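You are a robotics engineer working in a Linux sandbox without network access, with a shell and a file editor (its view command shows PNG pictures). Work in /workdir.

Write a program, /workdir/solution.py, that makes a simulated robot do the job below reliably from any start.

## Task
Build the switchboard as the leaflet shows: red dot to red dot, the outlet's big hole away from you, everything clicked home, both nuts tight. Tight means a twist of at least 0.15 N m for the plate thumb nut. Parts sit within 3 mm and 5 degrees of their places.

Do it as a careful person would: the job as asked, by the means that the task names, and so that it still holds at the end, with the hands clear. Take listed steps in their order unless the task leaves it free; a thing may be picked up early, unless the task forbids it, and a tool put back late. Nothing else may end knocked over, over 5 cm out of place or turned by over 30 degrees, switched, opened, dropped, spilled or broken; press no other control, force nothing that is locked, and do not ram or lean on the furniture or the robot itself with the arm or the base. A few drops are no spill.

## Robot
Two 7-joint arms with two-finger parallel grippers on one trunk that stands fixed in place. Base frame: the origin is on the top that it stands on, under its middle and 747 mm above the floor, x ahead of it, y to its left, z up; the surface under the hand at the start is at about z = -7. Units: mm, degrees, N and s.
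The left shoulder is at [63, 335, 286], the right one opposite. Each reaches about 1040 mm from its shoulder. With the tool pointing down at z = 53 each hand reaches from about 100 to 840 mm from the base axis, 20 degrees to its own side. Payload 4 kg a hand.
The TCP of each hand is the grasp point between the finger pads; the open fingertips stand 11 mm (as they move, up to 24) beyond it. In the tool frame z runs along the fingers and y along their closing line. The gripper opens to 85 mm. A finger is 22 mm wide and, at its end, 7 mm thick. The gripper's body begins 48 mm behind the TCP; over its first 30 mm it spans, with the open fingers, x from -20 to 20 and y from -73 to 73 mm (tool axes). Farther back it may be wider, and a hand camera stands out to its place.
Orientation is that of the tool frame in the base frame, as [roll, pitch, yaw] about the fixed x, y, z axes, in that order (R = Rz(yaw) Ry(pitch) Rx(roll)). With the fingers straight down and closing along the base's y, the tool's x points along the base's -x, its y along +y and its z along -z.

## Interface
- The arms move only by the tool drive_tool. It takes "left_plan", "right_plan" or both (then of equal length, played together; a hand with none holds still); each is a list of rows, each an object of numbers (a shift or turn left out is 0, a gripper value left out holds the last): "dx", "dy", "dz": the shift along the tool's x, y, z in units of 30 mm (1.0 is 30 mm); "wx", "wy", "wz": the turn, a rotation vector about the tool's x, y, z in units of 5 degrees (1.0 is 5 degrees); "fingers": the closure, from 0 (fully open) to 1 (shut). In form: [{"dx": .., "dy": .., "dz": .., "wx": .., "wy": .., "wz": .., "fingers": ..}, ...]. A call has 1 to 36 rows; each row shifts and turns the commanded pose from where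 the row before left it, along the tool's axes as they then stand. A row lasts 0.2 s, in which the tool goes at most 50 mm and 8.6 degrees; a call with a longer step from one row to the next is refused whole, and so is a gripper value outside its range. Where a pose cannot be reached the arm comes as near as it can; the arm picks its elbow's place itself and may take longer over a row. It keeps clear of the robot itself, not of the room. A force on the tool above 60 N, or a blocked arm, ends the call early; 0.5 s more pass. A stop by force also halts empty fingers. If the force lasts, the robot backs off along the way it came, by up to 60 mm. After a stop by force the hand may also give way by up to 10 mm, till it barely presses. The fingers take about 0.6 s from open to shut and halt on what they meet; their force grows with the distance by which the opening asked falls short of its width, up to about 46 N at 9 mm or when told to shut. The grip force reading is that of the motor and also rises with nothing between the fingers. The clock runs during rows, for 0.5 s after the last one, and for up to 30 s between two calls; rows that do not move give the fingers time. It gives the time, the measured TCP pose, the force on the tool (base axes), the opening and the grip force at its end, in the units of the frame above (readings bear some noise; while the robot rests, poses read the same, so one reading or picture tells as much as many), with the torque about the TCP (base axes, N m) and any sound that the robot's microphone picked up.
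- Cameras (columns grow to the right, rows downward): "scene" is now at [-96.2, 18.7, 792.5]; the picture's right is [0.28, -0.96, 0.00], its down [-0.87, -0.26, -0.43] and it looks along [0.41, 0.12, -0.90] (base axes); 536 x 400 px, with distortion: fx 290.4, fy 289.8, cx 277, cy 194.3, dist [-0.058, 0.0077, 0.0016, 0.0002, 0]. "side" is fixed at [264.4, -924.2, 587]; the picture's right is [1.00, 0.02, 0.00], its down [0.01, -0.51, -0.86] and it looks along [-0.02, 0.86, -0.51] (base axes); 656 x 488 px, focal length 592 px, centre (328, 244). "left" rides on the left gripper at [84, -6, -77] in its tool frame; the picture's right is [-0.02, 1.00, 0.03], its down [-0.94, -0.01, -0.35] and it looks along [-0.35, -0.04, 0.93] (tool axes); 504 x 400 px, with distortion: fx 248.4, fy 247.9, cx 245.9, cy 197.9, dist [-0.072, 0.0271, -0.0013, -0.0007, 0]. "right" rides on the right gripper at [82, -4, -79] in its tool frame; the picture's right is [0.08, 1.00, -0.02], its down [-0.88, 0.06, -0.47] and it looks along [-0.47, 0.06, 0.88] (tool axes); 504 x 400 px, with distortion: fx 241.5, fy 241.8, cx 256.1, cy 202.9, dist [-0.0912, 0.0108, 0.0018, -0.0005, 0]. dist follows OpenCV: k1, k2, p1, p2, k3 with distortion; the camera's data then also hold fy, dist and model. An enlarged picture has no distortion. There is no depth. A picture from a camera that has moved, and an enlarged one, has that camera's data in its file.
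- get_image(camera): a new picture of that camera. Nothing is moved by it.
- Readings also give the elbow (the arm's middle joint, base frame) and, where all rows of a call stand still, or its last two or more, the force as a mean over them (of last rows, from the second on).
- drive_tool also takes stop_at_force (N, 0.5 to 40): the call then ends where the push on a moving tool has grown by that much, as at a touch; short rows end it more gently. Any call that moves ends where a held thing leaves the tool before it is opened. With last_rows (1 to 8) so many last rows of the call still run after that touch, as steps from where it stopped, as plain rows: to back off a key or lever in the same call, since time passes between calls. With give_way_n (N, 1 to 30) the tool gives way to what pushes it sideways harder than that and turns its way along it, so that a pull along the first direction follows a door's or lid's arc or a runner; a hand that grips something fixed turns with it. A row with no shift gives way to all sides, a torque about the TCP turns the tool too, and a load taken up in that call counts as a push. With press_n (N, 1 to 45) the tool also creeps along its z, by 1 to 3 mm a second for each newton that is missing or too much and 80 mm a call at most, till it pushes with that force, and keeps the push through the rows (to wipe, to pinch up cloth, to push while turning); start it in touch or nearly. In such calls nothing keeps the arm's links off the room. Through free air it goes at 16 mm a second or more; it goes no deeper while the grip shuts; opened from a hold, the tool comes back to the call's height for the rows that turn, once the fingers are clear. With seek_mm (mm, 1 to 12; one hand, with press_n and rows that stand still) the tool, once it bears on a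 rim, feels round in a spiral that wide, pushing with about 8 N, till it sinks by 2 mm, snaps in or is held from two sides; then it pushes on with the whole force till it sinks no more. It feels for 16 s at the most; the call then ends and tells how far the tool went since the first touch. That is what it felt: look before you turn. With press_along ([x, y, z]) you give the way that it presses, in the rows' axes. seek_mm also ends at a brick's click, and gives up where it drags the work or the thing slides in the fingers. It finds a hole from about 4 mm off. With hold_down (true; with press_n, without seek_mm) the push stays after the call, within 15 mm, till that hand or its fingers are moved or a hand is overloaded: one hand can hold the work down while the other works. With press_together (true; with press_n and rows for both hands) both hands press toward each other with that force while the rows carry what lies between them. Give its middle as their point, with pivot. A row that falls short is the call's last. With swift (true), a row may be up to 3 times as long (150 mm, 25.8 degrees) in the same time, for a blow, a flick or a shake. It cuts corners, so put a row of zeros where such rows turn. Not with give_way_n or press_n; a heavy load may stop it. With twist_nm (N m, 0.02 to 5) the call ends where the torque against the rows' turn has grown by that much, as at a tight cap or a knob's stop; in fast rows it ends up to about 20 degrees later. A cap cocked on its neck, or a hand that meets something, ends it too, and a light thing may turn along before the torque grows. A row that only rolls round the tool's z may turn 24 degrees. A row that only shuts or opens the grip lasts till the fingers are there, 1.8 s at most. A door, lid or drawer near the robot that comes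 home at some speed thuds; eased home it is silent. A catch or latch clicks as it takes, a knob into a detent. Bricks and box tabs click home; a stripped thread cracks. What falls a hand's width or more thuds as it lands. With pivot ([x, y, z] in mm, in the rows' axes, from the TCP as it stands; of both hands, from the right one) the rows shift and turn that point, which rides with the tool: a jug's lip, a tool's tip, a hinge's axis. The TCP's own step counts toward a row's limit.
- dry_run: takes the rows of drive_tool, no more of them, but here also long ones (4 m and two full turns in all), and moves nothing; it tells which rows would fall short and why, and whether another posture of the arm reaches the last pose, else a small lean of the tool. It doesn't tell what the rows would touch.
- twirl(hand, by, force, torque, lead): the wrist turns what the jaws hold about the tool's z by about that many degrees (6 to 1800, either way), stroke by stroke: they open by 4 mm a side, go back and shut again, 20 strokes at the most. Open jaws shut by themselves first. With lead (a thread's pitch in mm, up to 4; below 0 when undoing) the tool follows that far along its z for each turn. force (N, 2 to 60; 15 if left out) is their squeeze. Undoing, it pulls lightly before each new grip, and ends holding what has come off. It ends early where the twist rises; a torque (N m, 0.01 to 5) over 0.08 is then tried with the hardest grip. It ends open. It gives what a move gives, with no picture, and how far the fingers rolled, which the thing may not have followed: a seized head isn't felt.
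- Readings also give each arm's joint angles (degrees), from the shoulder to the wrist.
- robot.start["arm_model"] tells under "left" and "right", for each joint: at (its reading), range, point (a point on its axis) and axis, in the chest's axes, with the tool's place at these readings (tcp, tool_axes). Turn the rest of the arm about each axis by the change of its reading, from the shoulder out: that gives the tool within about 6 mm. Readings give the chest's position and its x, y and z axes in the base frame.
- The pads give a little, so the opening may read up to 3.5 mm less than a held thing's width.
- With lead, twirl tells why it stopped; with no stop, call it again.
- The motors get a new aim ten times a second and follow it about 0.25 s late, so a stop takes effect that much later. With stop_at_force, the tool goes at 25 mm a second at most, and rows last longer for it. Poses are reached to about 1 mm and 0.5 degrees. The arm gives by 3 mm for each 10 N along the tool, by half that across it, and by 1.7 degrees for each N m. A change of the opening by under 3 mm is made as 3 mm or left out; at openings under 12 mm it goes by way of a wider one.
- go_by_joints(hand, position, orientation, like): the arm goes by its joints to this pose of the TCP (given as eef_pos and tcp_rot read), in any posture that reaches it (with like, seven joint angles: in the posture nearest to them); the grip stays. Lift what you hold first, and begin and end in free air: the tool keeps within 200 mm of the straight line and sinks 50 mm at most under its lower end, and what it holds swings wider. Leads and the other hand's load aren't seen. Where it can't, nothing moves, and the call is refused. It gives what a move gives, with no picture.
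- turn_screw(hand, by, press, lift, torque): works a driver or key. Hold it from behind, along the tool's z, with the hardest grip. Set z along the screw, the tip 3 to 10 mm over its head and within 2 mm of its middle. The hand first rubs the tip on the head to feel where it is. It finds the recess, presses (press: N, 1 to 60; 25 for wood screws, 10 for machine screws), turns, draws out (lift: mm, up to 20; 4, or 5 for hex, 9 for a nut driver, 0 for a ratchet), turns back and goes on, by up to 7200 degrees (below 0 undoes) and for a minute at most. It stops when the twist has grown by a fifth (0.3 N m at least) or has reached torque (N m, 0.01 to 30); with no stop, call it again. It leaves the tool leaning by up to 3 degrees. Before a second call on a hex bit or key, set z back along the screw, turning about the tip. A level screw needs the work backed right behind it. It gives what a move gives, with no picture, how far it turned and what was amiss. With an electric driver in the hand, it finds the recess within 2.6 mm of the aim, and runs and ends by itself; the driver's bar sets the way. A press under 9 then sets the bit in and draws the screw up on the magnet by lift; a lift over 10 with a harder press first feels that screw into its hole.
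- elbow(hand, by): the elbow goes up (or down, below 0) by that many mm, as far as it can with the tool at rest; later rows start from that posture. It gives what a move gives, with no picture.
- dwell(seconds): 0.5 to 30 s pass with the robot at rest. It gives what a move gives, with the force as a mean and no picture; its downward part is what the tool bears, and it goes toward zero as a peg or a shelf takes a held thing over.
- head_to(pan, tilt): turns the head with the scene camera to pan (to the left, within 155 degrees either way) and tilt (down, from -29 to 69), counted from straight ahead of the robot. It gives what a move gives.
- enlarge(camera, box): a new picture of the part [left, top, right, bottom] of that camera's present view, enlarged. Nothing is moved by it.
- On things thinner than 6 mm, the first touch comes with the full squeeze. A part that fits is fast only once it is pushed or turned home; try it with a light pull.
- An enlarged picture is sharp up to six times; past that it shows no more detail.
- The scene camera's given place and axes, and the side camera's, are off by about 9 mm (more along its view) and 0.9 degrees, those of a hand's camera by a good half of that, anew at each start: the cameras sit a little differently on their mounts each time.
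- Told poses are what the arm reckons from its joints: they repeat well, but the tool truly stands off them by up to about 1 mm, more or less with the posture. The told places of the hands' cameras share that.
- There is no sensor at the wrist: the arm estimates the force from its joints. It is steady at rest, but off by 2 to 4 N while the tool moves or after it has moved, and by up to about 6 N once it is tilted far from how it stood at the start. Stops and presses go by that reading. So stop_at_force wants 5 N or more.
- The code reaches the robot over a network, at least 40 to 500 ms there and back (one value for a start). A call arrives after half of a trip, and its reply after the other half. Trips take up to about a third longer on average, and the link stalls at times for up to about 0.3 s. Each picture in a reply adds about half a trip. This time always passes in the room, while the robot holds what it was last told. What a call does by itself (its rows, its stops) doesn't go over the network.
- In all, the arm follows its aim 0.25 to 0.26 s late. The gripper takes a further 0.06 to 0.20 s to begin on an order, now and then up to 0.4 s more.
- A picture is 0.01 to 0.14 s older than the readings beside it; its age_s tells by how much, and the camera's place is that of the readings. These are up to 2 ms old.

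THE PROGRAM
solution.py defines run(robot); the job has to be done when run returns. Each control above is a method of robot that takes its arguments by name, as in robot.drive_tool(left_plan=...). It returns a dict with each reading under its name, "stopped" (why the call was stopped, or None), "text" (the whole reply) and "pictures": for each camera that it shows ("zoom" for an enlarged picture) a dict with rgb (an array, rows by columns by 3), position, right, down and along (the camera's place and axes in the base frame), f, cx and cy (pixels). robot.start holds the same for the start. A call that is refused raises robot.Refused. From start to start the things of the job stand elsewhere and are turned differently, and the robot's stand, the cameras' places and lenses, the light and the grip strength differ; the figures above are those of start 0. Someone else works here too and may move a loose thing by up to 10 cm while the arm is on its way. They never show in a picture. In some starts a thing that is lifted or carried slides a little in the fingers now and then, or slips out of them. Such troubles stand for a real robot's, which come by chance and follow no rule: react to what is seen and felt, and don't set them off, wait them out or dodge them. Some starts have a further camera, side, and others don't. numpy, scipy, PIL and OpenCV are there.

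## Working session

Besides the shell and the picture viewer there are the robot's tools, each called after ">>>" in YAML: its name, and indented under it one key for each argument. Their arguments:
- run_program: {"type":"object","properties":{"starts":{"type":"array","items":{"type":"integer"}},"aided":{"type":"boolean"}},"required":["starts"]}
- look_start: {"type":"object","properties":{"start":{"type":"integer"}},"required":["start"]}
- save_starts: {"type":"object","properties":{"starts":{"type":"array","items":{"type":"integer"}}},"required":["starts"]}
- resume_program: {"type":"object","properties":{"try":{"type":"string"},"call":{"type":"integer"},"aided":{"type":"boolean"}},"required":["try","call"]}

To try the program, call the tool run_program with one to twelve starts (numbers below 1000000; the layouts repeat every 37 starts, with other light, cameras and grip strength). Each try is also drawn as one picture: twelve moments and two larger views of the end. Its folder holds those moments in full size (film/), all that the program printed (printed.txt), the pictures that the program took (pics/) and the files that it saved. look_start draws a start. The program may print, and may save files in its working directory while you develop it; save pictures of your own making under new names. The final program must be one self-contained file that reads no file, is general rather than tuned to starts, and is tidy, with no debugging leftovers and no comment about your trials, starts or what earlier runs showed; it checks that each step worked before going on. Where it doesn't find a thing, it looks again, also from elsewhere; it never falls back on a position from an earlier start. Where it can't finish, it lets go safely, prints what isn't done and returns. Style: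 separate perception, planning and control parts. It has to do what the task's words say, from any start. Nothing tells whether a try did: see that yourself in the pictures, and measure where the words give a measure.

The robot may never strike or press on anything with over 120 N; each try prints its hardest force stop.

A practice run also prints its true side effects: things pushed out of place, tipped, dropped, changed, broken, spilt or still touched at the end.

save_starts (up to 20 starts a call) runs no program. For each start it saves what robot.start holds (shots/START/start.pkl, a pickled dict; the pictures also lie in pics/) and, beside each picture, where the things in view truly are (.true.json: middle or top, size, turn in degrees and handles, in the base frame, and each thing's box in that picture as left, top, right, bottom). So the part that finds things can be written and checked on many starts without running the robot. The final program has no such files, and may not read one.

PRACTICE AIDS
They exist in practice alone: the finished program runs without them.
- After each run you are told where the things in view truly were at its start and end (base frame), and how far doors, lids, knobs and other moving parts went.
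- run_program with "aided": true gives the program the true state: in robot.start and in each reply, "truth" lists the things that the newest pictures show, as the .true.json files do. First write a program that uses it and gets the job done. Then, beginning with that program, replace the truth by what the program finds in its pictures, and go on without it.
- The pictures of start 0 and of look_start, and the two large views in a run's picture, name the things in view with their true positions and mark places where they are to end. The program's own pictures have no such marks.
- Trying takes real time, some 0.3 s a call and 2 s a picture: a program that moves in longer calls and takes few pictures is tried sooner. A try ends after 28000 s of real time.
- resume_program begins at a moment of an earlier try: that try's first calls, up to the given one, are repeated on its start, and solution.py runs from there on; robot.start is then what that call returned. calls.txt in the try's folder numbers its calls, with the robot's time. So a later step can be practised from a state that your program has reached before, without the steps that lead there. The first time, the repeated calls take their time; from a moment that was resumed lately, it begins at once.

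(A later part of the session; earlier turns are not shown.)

View /workdir/tmp/m.png

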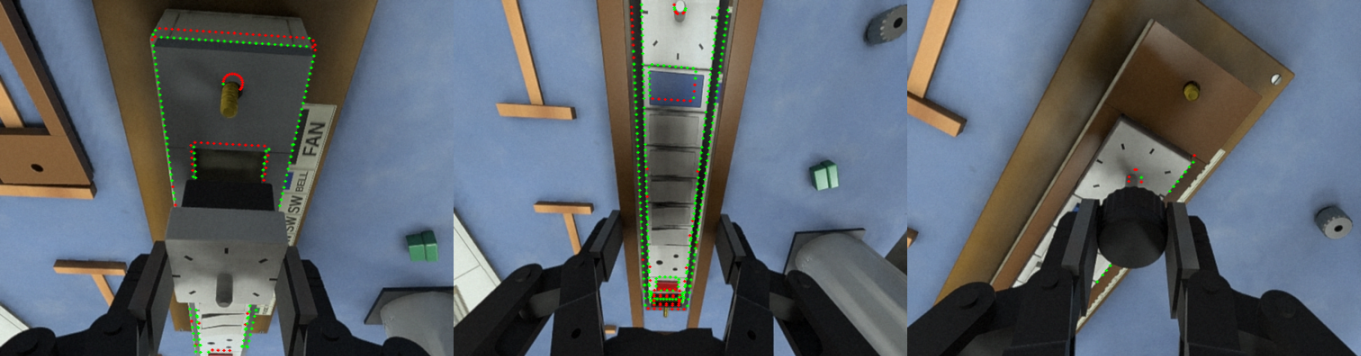

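```bash
cd /workdir && wc -l src/* && cat src/h_scene.py
```

```text
   117 src/a_head.py
   235 src/b_solid.py
   132 src/c_view.py
    85 src/d_calib.py
   134 src/e_fit.py
   163 src/f_survey.py
   253 src/g_recognise.py
   117 src/h_scene.py
    83 src/k_kin.py
   144 src/l_room.py
   228 src/n_plan.py
   201 src/p_arm.py
   236 src/q_look.py
   254 src/r_handle.py
    37 src/s_job.py
  2419 total


class Scene:
    """What is known of the table and of the things on it.

    `parts` lists neither what a hand holds nor what is `lost`. `free` is where parts may be laid down.
    """

    def __init__(self, plan, kinds, box_pose):
        self.level, self.top, self.kinds = plan.level, plan.top, kinds
        self.small_kinds = [kind for kind in kinds.values() if not kind.long]
        self.box = Part(kinds["box"], box_pose, fitted=True)
        self.parts, self.lost, self.false_places = [self.box], [], []
        self.furnish(plan)

    def furnish(self, plan, guesses=()):
        self.furniture = plan.furniture([*self.parts, *guesses])
        self.free = Plan.grown(self.top, -40)
        for part in self.parts:
            self.free &= ~Plan.footprint(part.corners)

    def named(self, name):
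        return [part for part in self.parts if part.kind.name == name]

    def loose(self, name):
        return [part for part in self.named(name) if not part.fitted]

    def surplus(self, name):
        """How many more parts of a kind are known than the kit has."""
        return len(self.named(name)) - sum(step.name == name for step in STEPS)

    def missing(self, long):
        return [kind for name, kind in self.kinds.items() if kind.long == long and self.surplus(name) < 0]

    def note(self, sighting):
        """Adds the part of a sighting if that is to be believed, and tells whether it is."""
        log('note', sighting.kind.name, apply(sighting.pose, sighting.kind.middle), round(angle_between(sighting.pose[:3, 2], UP)), f'm {sighting.match:.2f} s {sighting.support:.2f}', check(sighting))
        part = Part(sighting.kind, sighting.pose)
        believed = sighting.likely and Plan.at(self.furniture, part.middle) < part.middle[2] + 100
        self.parts += [part] * int(believed)
        return believed

    def lose(self, part):
        self.parts = [other for other in self.parts if other is not part]
        self.lost.append(part)

    def heights(self, without=None):
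        heights = self.furniture.copy()
        for part in self.parts:
            if part is not without:
                stand_on(heights, part.pose, part.kind.solids)
        return heights

    def dress(self, views, *without):
        """Tells the views which known things they may show."""
        for view in views:
            view.others = [(part.pose, part.kind.solids) for part in self.parts if part not in without]
        return views

    def seat(self, step):
        """The pose of a step's part when it is fitted."""
        base = self.named(step.base)[0]
        return base.pose @ shift(step.x * base.kind.scale, 0, step.z * base.kind.scale)

    def align(self, views, base):
        """Corrects the pose of the box, or of the grid with all that is clicked into it, from some views."""
        base = self.named(base)[0]
        clicked = [step.name for step in STEPS if step.clicks and step.base == base.kind.name]
        group = [base] + [part for part in self.parts if part.fitted and part.kind.name in clicked]
        solids = [solid.moved(inverse(base.pose) @ part.pose) for part in group for solid in part.kind.solids]
        fit = Fit(self.dress(views, *group), solids, base.pose, (1.5, 1.5, 0.3, 0, 0, 0.4), (2.0, 1.0, 0.6), base.pose)
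        log('align', base.kind.name, (inverse(base.pose) @ fit.pose)[:3, 3], round(turn_of(inverse(base.pose) @ fit.pose)[2], 2), round(fit.support, 2), fit.count)
        if fit.support > 0.5:
            change = fit.pose @ inverse(base.pose)
            for part in self.parts if base is self.box else group:
                part.pose = change @ part.pose if part.fitted else part.pose
        return fit.support > 0.5

    def forget_moved(self, views):
        """Drops the loose parts that the views show to be no longer at their places."""
        for part in [part for part in self.parts if not part.fitted]:
            showing = [view for view in views if view.shows(view.project(part.corners), 2).mean() > 0.7
                       and angle_between(view.eye - part.middle, UP) < 50]
            if showing:
                view = min(showing, key=lambda view: norm(view.eye - part.middle))
                score, area = Evidence(*self.dress([view], part)).score(part.kind, part.pose)
                log('still', part.kind.name, round(score / max(area, 1), 2))
                if area > 200 and score < 0.25 * area:
                    self.lose(part)

    def odd_places(self, views):
        """Points of the table, or of things on it, where the views show something like a missing small part."""
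        kinds, points = self.missing(long=False), Plan.points()
        points[..., 2] = cv2.medianBlur(self.heights(), 5)
        odd = Plan.blend(self.dress(views), points + 12 * UP, lambda view: [Evidence(view).oddness(kinds)])[0]
        tall = self.furniture > self.level + 13
        trunk = Plan.grown(stand_on(np.full(Plan.SHAPE, -9, np.float32), np.eye(4), TRUNK) > 0, 8)
        odd = cv2.GaussianBlur(odd * (Plan.grown(self.top, -10) & ~tall & ~trunk), (0, 0), 6 / Plan.CELL)
        odd *= np.interp(Plan.depth_in(self.top & ~(tall & (points[..., 0] > 200))), (0, 70), (0.45, 1))
        for place in self.false_places:
            odd[norm(points[..., :2] - place[:2]) < 30] *= 0.4
        places = []
        while odd.max() > 0.13 and len(places) < 24:
            cell = np.unravel_index(odd.argmax(), odd.shape)
            distance = norm(points[..., :2] - points[cell][:2])
            weights = np.maximum(odd - 0.4 * odd[cell], 0)[distance < 26]
            places.append(np.append(np.average(points[distance < 26], 0, weights)[:2], points[cell][2]))
            log('odd', places[-1], round(float(odd[cell]), 2))
            odd *= ramp(norm(points[..., :2] - places[-1][:2]), 28, 48)
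        return places


def rough_scene(plan):
    """A scene with the box alone, taken a little larger than usual, where a plan shows it."""
    kinds = make_kinds(1.04)
    pose = plan.locate(kinds["box"])
    return Scene(plan, kinds, shift(z=plan.level + BOARD_HEIGHT + BOX_HEIGHT) @ pose)
```

```bash
cd /workdir && cat dev/t40.py && cat src/e_fit.py
```

```text
from t34 import *
run=sys.argv[1];ims=[]
for v in rviews(run,lambda r:r['tag'][0]=='insert'):
    r=v.rec;g=[p for p in v.parts if p.kind.name=='grid']
    if not g: continue
    g=g[0];t=r['truth'];t=t['things'] if isinstance(t,dict) else t
    F=[p for p in v.parts if p.fitted and p.kind.name not in('box','plate')];E=np.array([(p.middle-true(r,p.middle)['centre'])@g.pose[:3,:3] for p in F]);E=E[norm(E)<8]
    print(v.id,r['load'][0][:5],E.mean(0).round(1),round(heading(g.pose[:3,0]),2),end=' | ')
    if str(v.id) in sys.argv[2:]:
        so=[s.moved(inverse(g.pose)@p.pose) for p in F for s in p.kind.solids];v.others=[o for o in v.others if not any(o[0] is p.pose for p in F)];v.cover(r['tool']@r['load'][1],v.K[r['load'][0]].solids)
        o=Outline(v,g.pose,so);o.search(g.pose,.8);ims.append(draw(o,g.pose))
if ims: sheet(ims,3,scale=.9)


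def first_hits(view, scene, pixels):
    """Colour, distance and face normal of what a scene of (pose, solids) shows at these pixels."""
    rays = view.rays(pixels)
    colour = np.full(len(rays), "table", dtype="U8")
    distance, normal = np.full(len(rays), np.inf), np.zeros_like(rays)
    for pose, solids in scene:
        eye, local = apply(inverse(pose), view.eye), rays @ pose[:3, :3]
        for solid in solids:
            corners = view.project(apply(pose, solid.corners))
            near = np.flatnonzero(np.all((pixels >= corners.min(axis=0)) & (pixels <= corners.max(axis=0)), axis=1))
            if len(near):
                reach, face = solid.hit(eye, local[near])
                nearer = reach < distance[near]
                hits = near[nearer]
                colour[hits], distance[hits], normal[hits] = solid.colour, reach[nearer], face[nearer] @ pose[:3, :3].T
    return colour, distance, normal


class Outline:
    """Points along the edges that a shape shows in a view, and where the picture has them."""

    SPACING = 7.0

    def __init__(self, view, pose, solids):
        self.view = view
        rows = []
        for index, solid in enumerate(solids):
            world = apply(pose, solid.core)
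            pixels, depths = view.project(world), view.depth(world)
            if depths.min() < 5:
                continue
            hull = cv2.convexHull(pixels.astype(np.float32), returnPoints=False)[:, 0]
            edges = {tuple(sorted(pair)) for pair in zip(hull, np.roll(hull, 1))} | set(solid.creases)
            for a, b in edges:
                count = min(int(norm(pixels[b] - pixels[a]) / self.SPACING + 0.75), 400)
                share = (np.arange(count) + 0.5) / max(count, 1)
                share = share * depths[a] / (share * depths[a] + (1 - share) * depths[b])
                normal = unit((pixels[b] - pixels[a])[::-1] * [1, -1])
                normal *= 1 if normal @ (pixels[a] - pixels.mean(axis=0)) >= 0 else -1
                points = solid.core[a] + share[:, None] * (solid.core[b] - solid.core[a])
                rows.append(np.column_stack([points, np.tile([*normal, solid.fillet, index, a, b], (count, 1)), share]))
        self.rows = np.vstack(rows) if rows else np.zeros((0, 10))
        self.keep(view.shows(self.pixels(pose), 4))
        self.keep(self._visible(pose, solids))
        self.found = self.pixels(pose)
        self.weight = np.zeros(len(self.rows))

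    def keep(self, which):
        self.rows = self.rows[which]

    def pixel_size(self, pose, scale=1.0):
        return self.view.depth(apply(pose, self.rows[:, :3] * scale)) / self.view.focal[0]

    def pixels(self, pose, scale=1.0):
        rounding = self.rows[:, 5] * scale / self.pixel_size(pose, scale)
        return self.view.project(apply(pose, self.rows[:, :3] * scale)) + self.rows[:, 3:5] * rounding[:, None]

    def _visible(self, pose, solids):
        """Edges that nothing hides and that part two colours or two differently lit faces."""
        scene = [(pose, solids)] + self.view.others
        pixels, normals = self.pixels(pose), self.rows[:, 3:5]
        own = norm(apply(pose, self.rows[:, :3]) - self.view.eye)
        own_colour = np.array([solid.colour for solid in solids])[self.rows[:, 6].astype(int)]
        inside = 1.5 + 1.8 * (own_colour == "mirror") / self.pixel_size(pose)
        beyond = 1.5 + 0.45 * self.rows[:, 5] / self.pixel_size(pose)
        colour, distance, face = (np.split(values, 2) for values in first_hits(
            self.view, scene, np.vstack([pixels - inside[:, None] * normals, pixels + beyond[:, None] * normals])))
        sharp = np.array([bool(solid.creases) for solid in solids])[self.rows[:, 6].astype(int)]
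        unhidden = (colour[0] == own_colour) & (np.maximum(*distance) > own - 2.5)
        return unhidden & ((colour[0] != colour[1]) | (sharp & (np.sum(face[0] * face[1], axis=1) < 0.5)))

    def search(self, pose, reach):
        """Looks across each edge, up to reach mm away, for the strongest step in colour."""
        if not len(self.rows):
            return
        pixels, normals = self.pixels(pose), self.rows[:, 3:5]
        span = int(max(reach / np.median(self.pixel_size(pose)), 3.0)) + 2
        offsets = np.arange(-span, span + 1.0)
        across = pixels[:, None] + normals[:, None] * offsets[:, None]
        along = (normals[:, ::-1] * [1, -1])[:, None]
        profile = np.mean([self.view.sample(self.view.opponent, across + k * along) for k in (-3, -1, 1, 3)], axis=0)
        step = norm(profile[:, 2:] - profile[:, :-2])
        contrast = step / np.sqrt(profile[:, 1:-1, 0] + 20)
        peak = (step[:, 1:-1] >= step[:, :-2]) & (step[:, 1:-1] >= step[:, 2:])
        merit = peak * np.minimum(contrast[:, 1:-1], 1.5) * (1 - 0.6 * (offsets[2:-2] / span) ** 2)
        rows, best = np.arange(len(step)), merit.argmax(axis=1) + 1
        fine = peak_offset(step[rows, best - 1], step[rows, best], step[rows, best + 1])
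        self.found = pixels + normals * (offsets[best + 1] + fine)[:, None]
        self.weight = np.clip((merit.max(axis=1) - 0.2) / 0.6, 0, 1)

    def errors(self, pose, scale=1.0):
        """Distance in mm of each edge point from where it was found."""
        return np.sum((self.pixels(pose, scale) - self.found) * self.rows[:, 3:5], axis=1) * self.pixel_size(pose, scale)


class Fit:
    """A pose fitted to pictures; `support` is the share of the edges that they confirm."""

    def __init__(self, views, solids, pose, slack, reaches=(3.0, 1.5, 0.8), frame=None, scale_slack=0.0):
        """slack: how far (mm, degrees) the pose may shift along and turn about the axes of frame."""
        frame = shift(*pose[:3, 3]) if frame is None else frame
        within = inverse(frame) @ pose
        slack = np.append(slack, scale_slack)
        free = np.flatnonzero(slack)
        values = np.zeros(7)

        def pose_of(v):
            return frame @ shift(*v[:3]) @ turn(*v[3:6]) @ within

        def errors(v):
            return np.concatenate([o.errors(pose_of(v), (1 + v[6]) / drawn) for o in outlines])

        for reach in reaches:
            drawn = 1 + values[6]
            shape = [solid.scaled(drawn) for solid in solids] if values[6] else solids
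            outlines = [Outline(view, pose_of(values), shape) for view in views]
            for outline in outlines:
                outline.search(pose_of(values), reach)
            weight = np.concatenate([outline.weight for outline in outlines])
            size = np.concatenate([outline.pixel_size(pose_of(values)) for outline in outlines])
            start, error = values.copy(), errors(values)
            jacobian = np.column_stack([(errors(values + 1e-3 * np.eye(7)[i]) - error) / 1e-3 for i in free])
            for tolerance in np.geomspace(reach / 2, reach / 5, 8):
                left = error + jacobian @ (values - start)[free]
                trust = weight / (1 + (left / np.maximum(tolerance, 0.7 * size)) ** 2) ** 2 / (0.5 + 2 * size) ** 2
                normal = jacobian.T @ (jacobian * trust[:, None]) + np.diag(slack[free] ** -2.0)
                values[free] -= np.linalg.solve(normal, jacobian.T @ (trust * left) + values[free] / slack[free] ** 2)
        self.pose, self.scale = pose_of(values), 1 + values[6]
        self.outlines = outlines
        confirmed = (np.abs(errors(values)) < 0.25 + 1.2 * size) & (weight > 0.15)
        self.count = int(confirmed.sum())
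        self.support = self.count / max(len(confirmed), 20)
```

```bash
cd /workdir && cat src/a_head.py src/q_look.py
```

```text
"""Builds the modular switchboard with two arms.

Layout of this file: geometry helpers, the shapes of the parts, perception,
planning, control, and last the job itself. Units are mm, degrees and N.
"""
import collections
import contextlib
import functools
import itertools

import cv2
import numpy as np
from scipy import ndimage
from scipy.optimize import least_squares
from scipy.spatial import ConvexHull
from scipy.spatial.transform import Rotation

HANDS = ("left", "right")
UP = np.array([0.0, 0.0, 1.0])


class Trouble(Exception):
    """A step didn't work."""


class NoView(Trouble):
    """No camera can be brought to see a place."""


# =============================================================================
# Geometry helpers. A pose is a 4 x 4 matrix.
# =============================================================================

def shift(x=0.0, y=0.0, z=0.0):
    pose = np.eye(4)
    pose[:3, 3] = x, y, z
    return pose


def turn(x=0.0, y=0.0, z=0.0):
    """Pose of a rotation vector."""
    pose = np.eye(4)
    pose[:3, :3] = cv2.Rodrigues(np.radians([x, y, z], dtype=float))[0]
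    return pose


def poses_of(rotations, points=0.0):
    """A stack of poses."""
    poses = np.tile(np.eye(4), (len(rotations), 1, 1))
    poses[:, :3, :3], poses[:, :3, 3] = rotations.as_matrix(), points
    return poses


def turns(vectors, points=0.0):
    return poses_of(Rotation.from_rotvec(vectors, degrees=True), points)


def turn_of(pose):
    """Rotation vector of a pose."""
    return Rotation.from_matrix(pose[..., :3, :3]).as_rotvec(degrees=True)


def inverse(pose):
    return np.linalg.inv(pose)


def apply(pose, points):
    """Points moved by a pose, or by each of a stack of poses."""
    if pose.ndim == 2:
        return np.asarray(points, float) @ pose[:3, :3].T + pose[:3, 3]
    return points @ pose[:, :3, :3].transpose(0, 2, 1) + pose[:, None, :3, 3]


def norm(vectors):
    return np.linalg.norm(vectors, axis=-1)


def unit(vectors):
    return vectors / np.maximum(norm(vectors), 1e-9)[..., None]


def wrap(angle, period=360.0):
    return (angle + period / 2) % period - period / 2


def heading(vector):
    return np.degrees(np.arctan2(vector[1], vector[0]))


def angle_between(a, b):
    return np.degrees(np.arccos(np.clip(np.sum(unit(a) * unit(b), axis=-1), -1, 1)))


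def gap(a, b):
    """Distance and angle between two poses."""
    return norm(a[:3, 3] - b[:3, 3]), norm(turn_of(inverse(a) @ b))


def blend(a, b, share):
    """The pose that share of the way from a to b."""
    pose = a @ turn(*(turn_of(inverse(a) @ b) * share))
    pose[:3, 3] = a[:3, 3] + (b[:3, 3] - a[:3, 3]) * share
    return pose


def subdivide(poses, step, angle):
    """A path through the poses in steps no longer than given."""
    path = [poses[0]]
    for before, after in zip(poses, poses[1:]):
        count = int(max(np.divide(gap(before, after), (step, angle)))) + 1
        path += [blend(before, after, k / count) for k in range(1, count + 1)]
    return path


def pointing_down(point, azimuth, lean=0.0):
    """Tool pose with the camera's side toward azimuth; a lean above 0 raises that side."""
    return shift(*point) @ turn(z=azimuth) @ turn(x=180) @ turn(y=lean)


class Crew:
    """Both arms. One works at a time, while the other waits out at its own side."""

    PARKING = 90

    def __init__(self, robot):
        self.link = Link(robot)
        self.arms = [Arm(self.link, name) for name in HANDS]
        self.scene = None
        self.working = None

    def unfold(self):
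        """Brings the arms from any posture to where they wait."""
        for arm in self.arms:
            arm.move(shift(z=max(400 - arm.aim[2, 3], 0)) @ arm.aim)
            arm.set_fingers(85)
        for arm in sorted(self.arms, key=lambda arm: arm.side * arm.aim[1, 3]):
            arm.take_posture(sweep_pose(arm, 20, 400))
            arm.swing(20, self.PARKING)

    def engage(self, arm):
        """Makes room for an arm, or for none."""
        if self.working not in (arm, None):
            self.park(self.working)
        self.working = arm
        return arm

    def park(self, arm):
        goal, room = sweep_pose(arm, self.PARKING), Room(self.scene)
        if not arm.travel(goal, room) and not any(arm.travel(sweep_pose(arm, bearing), room) and arm.travel(goal, room)
                                                  for bearing in (0, -45, 45)):
            arm.take_posture(shift(z=max(330 - arm.aim[2, 3], 0)) @ arm.aim)
            arm.take_posture(goal)

    def by_ease(self, point):
        """The arms, first the one that gets to a point more easily."""
        def cost(arm):
            distance = norm((point - arm.model.shoulder)[:2])
            return max(distance - 480, 0) + 0.5 * max(250 - distance, 0) + 70 * (arm is not self.working)

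        return sorted(self.arms, key=cost)


class Lookout:
    """Moves the hands' cameras about to find and measure things."""

    def __init__(self, crew):
        self.crew = crew
        self.offsets = itertools.cycle((11, 5, -5))

    @property
    def scene(self):
        return self.crew.scene

    def sweep(self, arm, offset=0):
        """Wide views from an arc about the arm's column."""
        self.crew.engage(None)
        views, bearing = [], Crew.PARKING
        for stop in np.linspace(115, -60, 9) + offset:
            arm.swing(bearing, stop)
            views.append(arm.photograph())
            bearing = stop
        self.crew.working = arm
        if not arm.palette:
            arm.swing(bearing, Crew.PARKING)
            self.crew.working, arm.palette = None, Palette(views)
            for view in views:
                view.palette = arm.palette
                view.cover(np.eye(4), TRUNK + SHOULDERS)
        return views

    def visit(self, arm, room, poses, target, span):
        """A view of the target from the first of these poses that the arm gets to."""
        for pose in poses[:40:4]:
            if self.crew.engage(arm).travel(pose, room):
                return arm.photograph(target, span)
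        raise NoView(f"the {arm.name} hand finds no view of the place")

    def look_at(self, target, span, earlier):
        """A view of span mm about a target, from another direction than the earlier ones."""
        room = Room(self.scene)
        for arm in self.crew.by_ease(target):
            poses = Viewpoints(arm, room, target, (max(200, 0.7 * span), 340)).unlike(earlier, target)
            with contextlib.suppress(NoView):
                return self.visit(arm, room, poses, target, span)
        raise NoView("no hand finds a view of the place")

    def look_round(self, target, span, count, earlier=()):
        """So many views of a target from different directions, with the earlier ones."""
        views = list(earlier)
        while len(views) < count:
            views.append(self.look_at(target, span, views))
        return views

    def look_at_ends(self, pose, x, z, span):
        """Two views of each end of a long thing."""
        ends = apply(pose, [(-x, 0, z), (x, 0, z)])
        side = self.crew.working.side if self.crew.working else 1
        return [view for end in sorted(ends, key=lambda end: -side * end[1]) for view in self.look_round(end, span, 2)]

    def survey(self):
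        """Finds the table, the box and the kit, and calibrates the cameras on the way."""
        sweeps = [self.sweep(arm) for arm in self.crew.arms]
        views = sum(sweeps, [])
        self.crew.scene = rough_scene(Plan(views, -5.0))
        label_height = self.calibrate()
        for arm, sweep in zip(self.crew.arms, sweeps):
            arm.calibration.correct(sweep)
        plan = Plan(views, label_height - BOARD_HEIGHT)
        self.crew.scene = rough_scene(plan)
        pose, scale = self.find_box()
        plan.level = pose[2, 3] - (BOX_HEIGHT + BOARD_HEIGHT) * scale
        self.crew.scene = Scene(plan, make_kinds(scale), pose)
        self.find_long_parts(plan)
        self.find_small_parts(views)
        if self.scene.missing(long=False) or self.scene.missing(long=True):
            self.search_table()

    def calibrate(self):
        """Finds how the arms and their cameras truly sit from the lettering on the board, and gives its height."""
        arms, room = self.crew.arms, Room(self.scene)
        label = min((self.scene.box.pose @ shift(place * PITCH, LETTERING_Y, -BOX_HEIGHT) for place in (-3, 3.8)),
                    key=lambda pose: abs(pose[1, 3]))
        target, views = label[:3, 3], [[] for _ in arms]
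        for count in (12, 17, 24):
            for arm, own in zip(arms, views):
                choice = Viewpoints(arm, room, target + 3 * UP, (150, 350), 32)
                while len(own) < count:
                    own.append(self.visit(arm, room, choice.most_varied(own) if own else choice.unlike(own, target),
                                          target, 150))
            calibrations, height, error = calibrate([arm.model for arm in arms], views, label)
            log('calib', *((c.mount[:3, 3], turn_of(c.mount), (c.zeros * 100).astype(int)) for c in calibrations), round(height, 2), round(error, 2))
            if error < 0.6:
                for arm, calibration in zip(arms, calibrations):
                    arm.calibration = calibration
                return height
        raise Trouble("the cameras couldn't be calibrated")

    def find_box(self):
        """The box's pose and the kit's scale."""
        views = []
        for x in (165, 150, 180):
            views += self.look_at_ends(self.scene.box.pose, x, 26, 170)
            support, pose, scale = measure_box(views, self.scene.box.pose)
            log('box', pose[:3, 3], round(heading(pose[:3, 0]), 2), round(scale, 4), round(support, 2))
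            if support > 0.88 - len(views) / 50:
                return pose, scale
        raise Trouble("the box wasn't found")

    def find_long_parts(self, plan):
        guesses = []
        for kind in self.scene.missing(long=True):
            pose = plan.locate(kind, self.scene.parts + guesses)
            guesses.append(Part(kind, shift(z=self.scene.level + 6) @ pose))
        self.scene.furnish(plan, guesses)
        for guess in guesses:
            self.inspect_long(guess)
        self.scene.furnish(plan)

    def find_small_parts(self, views, near=None):
        """Inspects what the views show of missing small parts, the clearest places first, from side to side."""
        places = self.scene.odd_places(views) if self.scene.missing(long=False) else []
        places = [place for place in places if near is None or norm(place - near) < 220]
        patience = len(self.scene.false_places) + 6
        while places and self.scene.missing(long=False) and len(self.scene.false_places) < patience:
            wanted = -sum(self.scene.surplus(kind.name) for kind in self.scene.missing(long=False))
            side = self.crew.working.side if self.crew.working else 1
            batch = sorted(places[:wanted], key=lambda place: -side * place[1])
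            self.scene.false_places += [place for place in batch if not self.inspect_small(place)]
            del places[:wanted]

    def inspect_long(self, guess):
        with contextlib.suppress(NoView):
            views = self.scene.dress(self.look_at_ends(guess.pose, 140 * guess.kind.scale, 12, 130))
            self.scene.note(measure_long_part(views, guess))

    def inspect_small(self, place):
        """Looks closely at a place, and tells whether a small part was found there."""
        try:
            views = self.scene.dress(self.look_round(place + 12 * UP, 85, 2))
            sighting = recognise(views, self.scene.small_kinds, place)
            if not sighting.sure and sighting.match > 0.1 and sighting.support > 0.2:
                views = self.scene.dress(self.look_round(place + 12 * UP, 100, 3, views))
                sighting = recognise(views, self.scene.small_kinds, place, anyhow=True)
        except NoView:
            return False
        return self.scene.note(sighting)

    def search_near(self, part):
        """Looks for a lost part about the place where it last was."""
        target = part.middle
        target[2] = Plan.at(self.scene.heights(), target) + 15
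        if not part.kind.long:
            views = self.scene.dress(self.look_round(target, 110, 2))
            sighting = follow_down(views, part, np.clip(part.middle[2] - target[2] + 15, 0, 60), (3, 3, 4, 5, 5, 5))
            if sighting.support > 0.8 and self.scene.note(sighting):
                return
        views = self.look_round(target, 420, 3)
        self.scene.forget_moved(views)
        if part.kind.long:
            self.inspect_long(Part(part.kind, find_long_part(self.scene.dress(views), part)))
        self.find_small_parts(views, target)

    def search_table(self):
        """Looks over the whole table again, from other places than before."""
        offset = next(self.offsets)
        views = [view for arm in self.crew.arms for view in self.sweep(arm, offset)]
        self.scene.forget_moved(views)
        self.scene.parts = [part for part in self.scene.parts if part.fitted or self.scene.surplus(part.kind.name) <= 0]
        if self.scene.missing(long=True):
            self.find_long_parts(Plan(views, self.scene.level))
        self.find_small_parts(views)

    def find(self, name):
        """The loose parts of a kind. What is lost is first looked for nearby, then everywhere."""
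        while self.scene.lost:
            part = self.scene.lost.pop()
            if self.scene.surplus(part.kind.name) < 0:
                self.search_near(part)
        if not self.scene.loose(name):
            self.search_table()
        if not self.scene.loose(name):
            raise Trouble(f"the {name} is nowhere to be seen")
        return self.scene.loose(name)

    def measure(self, part, base):
        """A sighting of a part from close by, about where it is thought to be on a base, which is measured too."""
        if part.kind.long:
            views = self.look_at_ends(part.pose, 150 * part.kind.scale, 26, 130)
        else:
            views = self.look_round(part.middle + 15 * UP, 100, 2)
        self.scene.align(views, base)
        slack = (2, 2, 3, 4, 1, 0.5) if part.kind.long else (2, 2, 3, 4, 4, 3)
        return follow(self.scene.dress(views, part), part, slack, part.pose)
```

```bash
cd /workdir && cat src/r_handle.py src/s_job.py; cat dev/t34.py; cat dev/data.py
```

```text
class Fitter:
    """Takes parts up, lays them down and fits them."""

    HOVER = 55.0
    # Shifts along and across the row, and turns, that are tried when a part doesn't enter its seat.
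    NUDGES = [(0, 0, 0), (0, 0, 0), (1, 0, 0), (-1, 0, 0), (0, 0, 0.3), (0, 0, -0.3), (0, 0.8, 0), (0, -0.8, 0)]

    def __init__(self, crew, lookout):
        self.crew, self.lookout, self.scene = crew, lookout, crew.scene
        self.snaps_before_step = crew.link.snaps

    def advance(self, part, step, whim):
        """Makes the next move of a part toward its seat, and tells whether that was meant to fit it."""
        seat = self.scene.seat(step)
        for move in Planner(self.crew, part, seat).moves(whim):
            arm, grasp = self.crew.engage(move.arm), move.grasp
            log('move', step.name, arm.name, round(move.cost, 1), 'final' if move.final else move.place[:3, 3], 'lean', round(angle_between(grasp.pose[:3, 2], -UP)), 'w', round(grasp.width), round(grasp.opening), 'togo', turns_to_go(move.place))
            if arm.travel(grasp.above(self.HOVER), Room(self.scene), then=[grasp.pose]):
                break
        else:
            raise Trouble(f"no hand can take the {step.name}")
        arm.set_fingers(grasp.opening)
        self.confirm(arm, part, grasp)
        self.grip(arm, part, grasp)
        if move.final:
            self.fit(arm, step, inverse(seat) @ move.place)
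        elif self.lift(arm):
            self.lay_down(arm, move.place)
        else:
            raise Trouble(f"the {step.name} is stuck")
        return move.final

    def confirm(self, arm, part, grasp):
        """Checks from just above it that a part is still there, and moves the grasp along with it."""
        views = self.scene.dress([arm.photograph(part.middle, 400 if part.kind.long else 95)], part)
        slack = (4, 3, 0, 2, 0.3, 1) if part.kind.long else (4, 4, 0, 4, 4, 8)
        sighting = follow(views, part, slack, turn(z=heading(part.pose[:3, 0])))
        change = sighting.pose @ inverse(part.pose)
        log('confirm', apply(change, part.middle) - part.middle, turn_of(change), f'm {sighting.match:.2f} s {sighting.support:.2f}', check(sighting))
        part.pose = sighting.pose if sighting.likely else part.pose
        if not sighting.likely or mistaken(*views, part, self.scene.kinds.values()):
            self.scene.lose(part)
            raise Trouble(f"the {part.kind.name} isn't where it was")
        if np.any(np.greater(gap(grasp.pose, change @ grasp.pose), (6, 12))):
            raise Trouble(f"the {part.kind.name} has shifted")
        grasp.pose = change @ grasp.pose

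    def grip(self, arm, part, grasp):
        arm.trim(grasp.above(28))
        if arm.feel(grasp.pose, 4, 8) and gap(arm.pose, grasp.pose)[0] > 3:
            self.scene.lose(part)
            raise Trouble(f"the fingers met something beside the {part.kind.name}")
        arm.set_fingers(0)
        log('grip', round(arm.width - grasp.width, 1), (inverse(arm.pose) @ grasp.pose)[:3, 3], arm.read('ft_force'), arm.read('finger_force'))
        if not grasp.agrees_with(arm.width):
            self.scene.lose(part)
            arm.set_fingers(grasp.opening)
            raise Trouble(f"the fingers didn't get the {part.kind.name}")
        missed = inverse(arm.pose) @ grasp.pose
        grasp.within = shift(missed[0, 3], 0, missed[2, 3]) @ turn(y=turn_of(missed)[1]) @ grasp.within
        self.scene.parts.remove(part)
        arm.load = grasp

    @staticmethod
    def lift(arm):
        """Lifts the held part clear, unless it is stuck, and tells whether it came."""
        if arm.feel(shift(z=10) @ arm.aim, 3, 12):
            return False
        arm.rise(15)
        return True

    def carry(self, arm, place, height):
        """Brings the held part so high above a place."""
        goal = place @ inverse(arm.load.within)
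        if not arm.travel(shift(z=height) @ goal, Room(self.scene), then=[goal]):
            raise Trouble(f"the {arm.name} hand finds no way with the {arm.load.kind.name}")

    def check_load(self, arm):
        """Sees how the held part sits in the fingers by now."""
        held = arm.held
        views = self.scene.dress([arm.photograph(held.middle, 400 if held.kind.long else 80)])
        slack = (2, 1, 3, 1, 3, 0.5) if held.kind.long else (2, 1, 2, 1, 6, 1)
        sighting = follow_down(views, held, 4 if held.kind.long else 11, slack, turn(z=heading(arm.pose[:3, 1]) - 90))
        change = inverse(arm.pose) @ sighting.pose @ inverse(arm.load.within)
        log('load', (inverse(arm.pose) @ sighting.pose)[:3, 3] - arm.load.within[:3, 3], turn_of(change), f'm {sighting.match:.2f} s {sighting.support:.2f}', check(sighting))
        if sighting.likely:
            arm.load.within = inverse(arm.pose) @ sighting.pose

    def lay_down(self, arm, place):
        self.carry(arm, place, 20)
        goal = place @ inverse(arm.load.within)
        arm.trim(shift(z=10) @ goal, 1.0)
        touched = arm.feel(shift(z=-3) @ goal, 1.0)
        log('laid', touched, arm.pose[:3, 3] - goal[:3, 3], arm.read('ft_force'))
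        self.release(arm, Part(arm.load.kind, place))

    def release(self, arm, part):
        opening, arm.load = arm.load.opening, None
        self.scene.parts.append(part)
        arm.set_fingers(opening)
        arm.rise(self.HOVER)
        return part

    def fit(self, arm, step, spin):
        """Puts the held part into its seat, turned by spin, and makes it fast there."""
        snaps = arm.link.snaps
        if (step.name == "nut" or not self.has_entered(arm.held, step)) and self.lift(arm):
            self.insert(arm, step, spin)
        elif misfit(arm.held, self.scene.seat(step))[0] > 5:
            raise Trouble(f"the {step.name} is stuck")
        if step.clicks:
            self.click_home(arm, step, snaps)
        elif step.name == "nut":
            self.tighten(arm, step)
        else:
            self.settle(arm, step)

    def height(self, part, step):
        """How far a part is above its seat."""
        return part.pose[2, 3] - self.scene.seat(step)[2, 3]

    def has_entered(self, part, step):
        """Whether a part stands the right way round in its seat, if not all the way down."""
        aside, above = misfit(part, self.scene.seat(step))
        return aside < 4 and above < part.kind.entered

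    def insert(self, arm, step, spin):
        """Lowers the held part into its seat, feeling round for it where it bears on the rim."""
        kind = arm.load.kind
        self.carry(arm, self.scene.seat(step) @ spin, kind.entry + 24)
        for x, y, yaw in self.NUDGES:
            self.check_load(arm)
            view = arm.photograph(self.scene.seat(step)[:3, 3], 400 if kind.long else 170)
            view.cover(arm.held.pose, kind.solids)
            self.scene.align([view], step.base)
            goal = self.scene.seat(step) @ shift(x, y) @ turn(z=yaw) @ spin @ inverse(arm.load.within)
            if arm.feel(shift(z=kind.entry + 4) @ goal, 4, 10):
                raise Trouble(f"something is in the way of the {step.name}")
            arm.trim(shift(z=kind.entry + 3) @ goal, 0.25 if kind.long else 0.5)
            log('trimmed', arm.pose[:3, 3] - goal[:3, 3], turn_of(arm.pose @ inverse(goal)))
            touched = arm.feel(shift(z=-1) @ goal)
            log('felt', touched, (inverse(self.scene.seat(step)) @ arm.held.pose)[:3, 3], arm.read('ft_force'), arm.read('moment'))
            for options in [{}] + [{"seek_mm": 3}] * (kind.name != "nut"):
                if self.height(arm.held, step) > kind.entered:
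                    arm.press(12, **options)
                    log('sought', options, (inverse(self.scene.seat(step)) @ arm.held.pose)[:3, 3])
            if self.height(arm.held, step) <= kind.entered:
                return
            if arm.feel(shift(z=kind.entry + 16) @ goal, 3, 12):
                break
        raise Trouble(f"the {step.name} doesn't go into its place")

    def click_home(self, arm, step, snaps):
        """Presses a part till it snaps, first in the grip, then with shut fingers."""
        for force in (22, 34, 45):
            if arm.link.snaps == snaps:
                arm.press(force)
                log('pressed', force, (inverse(self.scene.seat(step)) @ arm.held.pose)[:3, 3])
        part = arm.held
        if arm.link.snaps > snaps and self.height(part, step) < 4:
            self.accept(part, step)
        self.release(arm, part)
        if not part.fitted:
            self.push(arm, Part(part.kind, self.scene.seat(step)))
            self.verify(part, step, 2.5 if arm.link.snaps > self.snaps_before_step else 0.8)

    def push(self, arm, part):
        """Presses on the top of a part with shut fingers."""
        top = [*part.pose[:2, 3], part.corners[:, 2].max() + tip_reach(0)]
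        goal = pointing_down(top, heading(arm.aim[:3, 0]))
        arm.set_fingers(0)
        if arm.travel(shift(z=20) @ goal, Room(self.scene), then=[goal]):
            arm.trim(shift(z=8) @ goal)
            if arm.feel(shift(z=-8) @ goal):
                arm.press(45)
            log('pushed', arm.pose[:3, 3] - goal[:3, 3])
            arm.rise(self.HOVER)
        arm.set_fingers(85)

    def settle(self, arm, step):
        """Beds the grid or the plate."""
        arm.press(15)
        log('pressed', (inverse(self.scene.seat(step)) @ arm.held.pose)[:3, 3])
        self.verify(self.release(arm, arm.held), step, 2.8)

    def tighten(self, arm, step):
        """Screws the held nut down till it takes the torque."""
        start, part, grasp = arm.aim, arm.held, arm.load
        arm.load, stopped = None, None
        try:
            for _ in range(5):
                stopped = arm.twirl(by=900, force=20, torque=0.25, lead=1.0)
                log('twirl', stopped, arm.pose[:3, 3] - start[:3, 3], turn_of(arm.pose @ inverse(start)), arm.width)
                if stopped:
                    arm.twirl(by=30, force=20, torque=0.34, lead=1.0)
                    break
        finally:
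            arm.load = grasp
            part.pose = shift(z=arm.pose[2, 3] - start[2, 3]) @ part.pose
            grasp.opening = max(arm.width, grasp.width + 7)
            self.release(arm, part)
        if "torque asked for" not in str(stopped):
            raise Trouble("the nut doesn't get tight")
        self.verify(part, step, 2.2)

    def verify(self, part, step, tolerance):
        """Counts a part as fitted if it is seen in its seat, at most so much too high."""
        sighting = self.lookout.measure(part, step.base)
        part.pose = sighting.pose
        aside, above = misfit(part, self.scene.seat(step))
        log('verify', step.name, tolerance, round(aside, 1), round(above, 1), f'm {sighting.match:.2f} s {sighting.support:.2f}', check(sighting))
        if not sighting.likely:
            self.scene.lose(part)
        if not (sighting.likely and aside < 4 and above < tolerance):
            raise Trouble(f"the {step.name} isn't home")
        self.accept(part, step)

    def accept(self, part, step):
        part.pose, part.fitted = self.scene.seat(step), True
        self.snaps_before_step = self.crew.link.snaps

    def recover(self, step):
        """Lays down what the working hand still holds, and brings the hand up into free air."""
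        arm = self.crew.working or self.crew.arms[0]
        if arm.load and arm.load.agrees_with(arm.width):
            with contextlib.suppress(Trouble):
                self.put_aside(arm, step)
        if arm.load:
            self.let_go(arm)
        arm.aim = arm.pose
        lack = max(30 - Room(self.scene).spare(arm.aim, arm.width), self.scene.level + 100 - arm.aim[2, 3])
        arm.rise(np.clip(lack, 0, 100))

    def put_aside(self, arm, step):
        """Lays the held part on a free spot, or leaves it where it is if it sits in its seat or is stuck."""
        low = Room(self.scene).spare(arm.pose, arm.width, arm.load) < 3
        if self.has_entered(arm.held, step) or (low and not self.lift(arm)):
            self.release(arm, arm.held)
            return
        for place in Planner(self.crew, arm.held, self.scene.seat(step)).places_aside(arm):
            goal = place @ inverse(arm.load.within)
            if arm.travel(shift(z=20) @ goal, Room(self.scene), then=[goal]):
                self.lay_down(arm, place)
                return

    def let_go(self, arm):
        """Gives up a load that is gone, or lowers it till it rests and opens the fingers."""
        part, arm.load = arm.held, None
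        self.scene.lose(part)
        if arm.width > 5:
            arm.feel(shift(z=-max(Room(self.scene).spare(arm.aim, arm.width), 0.5)) @ arm.aim, 3, 7)
            arm.set_fingers(arm.width + 12)


# =============================================================================
# The job
# =============================================================================

def do_step(fitter, step):
    """Fits a step's part, trying anew after each trouble, and tells whether that worked."""
    seat, troubles = fitter.scene.seat(step), 0
    for _ in range(16):
        try:
            parts = sorted(fitter.lookout.find(step.name),
                           key=lambda part: (turns_to_go(part.pose), gap(part.pose, seat)[0]))
            if fitter.advance(parts[troubles // 4 % len(parts)], step, troubles):
                return True
        except Trouble as trouble:
            print(f"Trying again: {trouble}.")
            troubles += 1
            with contextlib.suppress(Trouble):
                fitter.recover(step)
    return False


def run(robot):
    crew = Crew(robot)
    lookout = Lookout(crew)
    to_do = list(STEPS)
    try:
        crew.unfold()
        lookout.survey()
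        fitter = Fitter(crew, lookout)
        while to_do and do_step(fitter, to_do[0]):
            del to_do[0]
        crew.engage(None)
    except Trouble as trouble:
        print(f"Stopped: {trouble}.")
    print("Not done: " + ", ".join(step.name for step in to_do) if to_do else "The switchboard is built.")
from data import *
NAME={'fuse module':'fuse','indicator module':'indicator','outlet module':'outlet','switch module':'switch','bell push module':'bell push','fan regulator module':'regulator','fuse carrier':'carrier','regulator cap':'cap','plate thumb nut':'nut','module grid':'grid','face plate':'plate'}
def true(r,m):
    t=r['truth'];t=t['things'] if isinstance(t,dict) else t
    return min(t,key=lambda t:norm(m-t['centre']))
if __name__=='__main__':
 for run in ('022_start8','022_start9','022_start2','022_start3'):
  E=[]
  for v in rviews(run,lambda r:r['tag'][0]==sys.argv[1]):
    r=v.rec;t=np.array(r['args'][0])
    if r['width']<5: continue
    if r['load']:
        p=Part(v.K[r['load'][0]],r['tool']@r['load'][1]);ax=turn(z=heading(r['tool'][:3,1])-90)
        A=follow([v],p,(2,1,3,1,3,.5) if p.kind.long else (2,1,4,1,6,1),ax);B=follow([v],p,(3,.3,4,1,3,.5) if p.kind.long else (4,0.3,5,1,10,1),ax)
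    else:
        p=min(v.parts,key=lambda p:norm(p.middle-t));v.others=[o for o in v.others if o[0] is not p.pose];ax=turn(z=heading(p.pose[:3,0]))
        A=follow([v],p,(4,3,1,1,.3,1) if p.kind.long else (4,4,1,1,1,8),ax);B=follow([v],p,(4,3,0,2,.3,1) if p.kind.long else (4,4,0,5,5,8),ax)
    T=true(r,p.middle);e=[apply(x.pose,p.kind.middle)-T['centre'] for x in (p,A,B)];E.append(norm(np.array(e)))
    if max(E[-1])>2.2 or min(A.support,B.support)<.75: print(run[-1],v.id,p.kind.name,*e,f'{A.support:.2f} {B.support:.2f} m {A.match:.2f} {B.match:.2f}',T['tilt'],*[round(angle_between(x.pose[:3,2],UP)) for x in (p,A,B)])
  print(len(E),np.median(E,0))
import sys,pickle,time; sys.path.insert(0,'/workdir/tmp'); sys.path.insert(0,'/workdir/dev')
from lib import *
np.set_printoptions(precision=2,suppress=True,linewidth=200)
def load(run):
    L={}
    for l in pickle.load(open(f'/workdir/runs/{run}/log.pkl','rb')):
        if l['name']:
            l['pic']['rgb']=cv2.imread(f"/workdir/runs/{run}/my_{l['name']}.png")[...,::-1].copy(); L[l['name']]=l
    return L
def draw(o,pose,scale=1.0):
    im=o.view.rgb[...,::-1].copy()
    for p,f,w in zip(o.pixels(pose,scale),o.found,o.weight):
        cv2.circle(im,tuple(np.rint(p*16).astype(int)),16,(0,255,0) if norm(p-f)<1.5 and w>0.15 else (0,0,255),-1,cv2.LINE_AA,4)
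    return im
def sheet(ims,cols,out='/workdir/tmp/m.png',scale=1.0):
    h=max(i.shape[0] for i in ims);w=max(i.shape[1] for i in ims)
    M=np.zeros((h*((len(ims)+cols-1)//cols),w*cols,3),np.uint8)
    for k,i in enumerate(ims): M[k//cols*h:k//cols*h+i.shape[0],k%cols*w:k%cols*w+i.shape[1]]=i
    cv2.imwrite(out,cv2.resize(M,None,fx=scale,fy=scale,interpolation=cv2.INTER_AREA))
def measure(views,build,dims,pose,reaches=(3,2,1.5,1,0.8,0.6),scale=1.0,view_sigma=0.3):
    """multi view fit of pose, dims and small per-view camera shifts"""
    names=list(dims);d0=np.array([dims[n] for n in names],float)
    x=np.concatenate([np.zeros(6),d0,np.zeros(3*len(views))]);base=[v.pose.copy() for v in views];n=len(names)
    def unpack(x):
        for i,v in enumerate(views): v.pose=shift(*x[6+n+3*i:9+n+3*i])@base[i]
        return pose@shift(*x[:3])@turn(*x[3:6]),[s.scaled(scale) for s in build(**dict(zip(names,x[6:6+n])))]
    for reach in reaches:
        P,S=unpack(x);O=[Outline(v,P,S) for v in views]
        for o in O:o.search(P,reach)
        def res(x):
            P,S=unpack(x);out=[];off=np.cumsum([0]+[len(s.core) for s in S]);C=np.vstack([s.core for s in S])
            for o in O:
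                i,a,b=o.rows[:,6:9].astype(int).T;t=o.rows[:,9:]
                o.rows[:,:3]=C[off[i]+a]*(1-t)+C[off[i]+b]*t
                e=o.errors(P);c=reach/4
                out.append(np.sqrt(o.weight)*e/np.sqrt(1+(e/c)**2))
            return np.concatenate(out+[(x[6:6+n]-d0)*0.05,x[6+n:]*0.3/view_sigma])
        x=least_squares(res,x,max_nfev=12).x;res(x)
    P,S=unpack(x)
    return P,dict(zip(names,x[6:6+n].round(2).tolist())),O,x[6+n:].reshape(-1,3)
def views(run,pick=lambda r:True):
    out=[];f=open(f'/workdir/runs/{run}/views.pkl','rb')
    while True:
        try: r=pickle.load(f)
        except EOFError: break
        if not pick(r): continue
        r['pic']['rgb']=cv2.imread(f"/workdir/runs/{run}/v{r['id']:04d}.png")[...,::-1].copy()
        v=View(r['pic'],r.get('joints'));v.pose=r['pose'] if 'pose' in r else v.told@r['correction'];v.cover(r['tool'],finger_shape(round(r['width']),3.0));v.rec=r;v.id=r['id'];out.append(v)
    return out
def with_palette(V,n=10):
    for h in HANDS:
        W=[v for v in V if v.rec['arm']==h];p=Palette(W[:n])
        for v in W: v.palette=p
    for v in V: v.cover(np.eye(4),TRUNK+SHOULDERS)
    return V
import types
def rviews(run,ids):
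    """views of a full run with their scene"""
    V=views(run,(lambda r:r['id'] in ids) if not callable(ids) else ids)
    for v in V:
        r=v.rec;v.palette=r['palette'] and types.SimpleNamespace(**r['palette']);v.clear[:]=True;v.cover(r['tool'],finger_shape(round(r['width']),1.0 if r['load'] else 3.0));v.cover(np.eye(4),TRUNK+SHOULDERS)
        if r['scale']:
            v.K=kinds_at(r['scale']);v.parts=[Part(v.K[n],p,f) for n,p,f in r['parts']];v.others=[(p.pose,p.kind.solids) for p in v.parts]
    return V
kinds_at=functools.cache(make_kinds)
def show(v,kind,pose):
    o=Outline(v,pose,kind.solids);o.search(pose,0.8);return draw(o,pose)
def state(run,call):
    """crew with scene and arms as at the last saved state up to a call"""
    import glob
    f=[g for g in sorted(glob.glob(f'/workdir/runs/{run}/s[0-9]*.pkl')) if int(g[-8:-4])<=call][-1];S=pickle.load(open(f,'rb'));st=pickle.load(open(f'/workdir/runs/{run}/start.pkl','rb'));M=np.load(f'/workdir/runs/{run}/maps.npz')
    sc=Scene.__new__(Scene);sc.level=S['level'];sc.kinds=kinds_at(S['scale']);sc.small_kinds=[k for k in sc.kinds.values() if not k.long];sc.furniture,sc.top,sc.free=M['furniture'],M['top'],M['free']
    sc.parts=[Part(sc.kinds[n],p,f) for n,p,f in S['parts']];sc.lost=[Part(sc.kinds[n],p,f) for n,p,f in S['lost']];sc.box=sc.parts[0];sc.false_places=[];arms=[]
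    for h,sd in zip(HANDS,(1,-1)):
        d=S['arms'][h];a=types.SimpleNamespace(name=h,side=sd,model=ArmModel(st['arm_model'][h],shift(*st['chest position'])),joints=d['joints'],aim=d['aim'],pose=d['aim'],width=85,load=None,palette=types.SimpleNamespace(**d['palette']))
        a.lens=types.SimpleNamespace(pose=d['lens'],eye=d['lens'][:3,3]);arms.append(a)
    c=Crew.__new__(Crew);c.arms=arms;c.scene=sc;c.working=next((a for a in arms if a.name==S['working']),None);return c
def heightmap(sc,out='/workdir/tmp/m.png',marks=()):
    h=sc.heights()-sc.level;im=cv2.applyColorMap((np.sqrt(h.clip(0,300)/300)*255).astype(np.uint8),cv2.COLORMAP_JET);im[~sc.top]//=2
    for m in marks: cv2.circle(im,tuple(Plan.cells(m).astype(int)[::-1].tolist()),4,(255,255,255),1)
    cv2.imwrite(out,im[::-1,::-1][100:620,150:1000])
```

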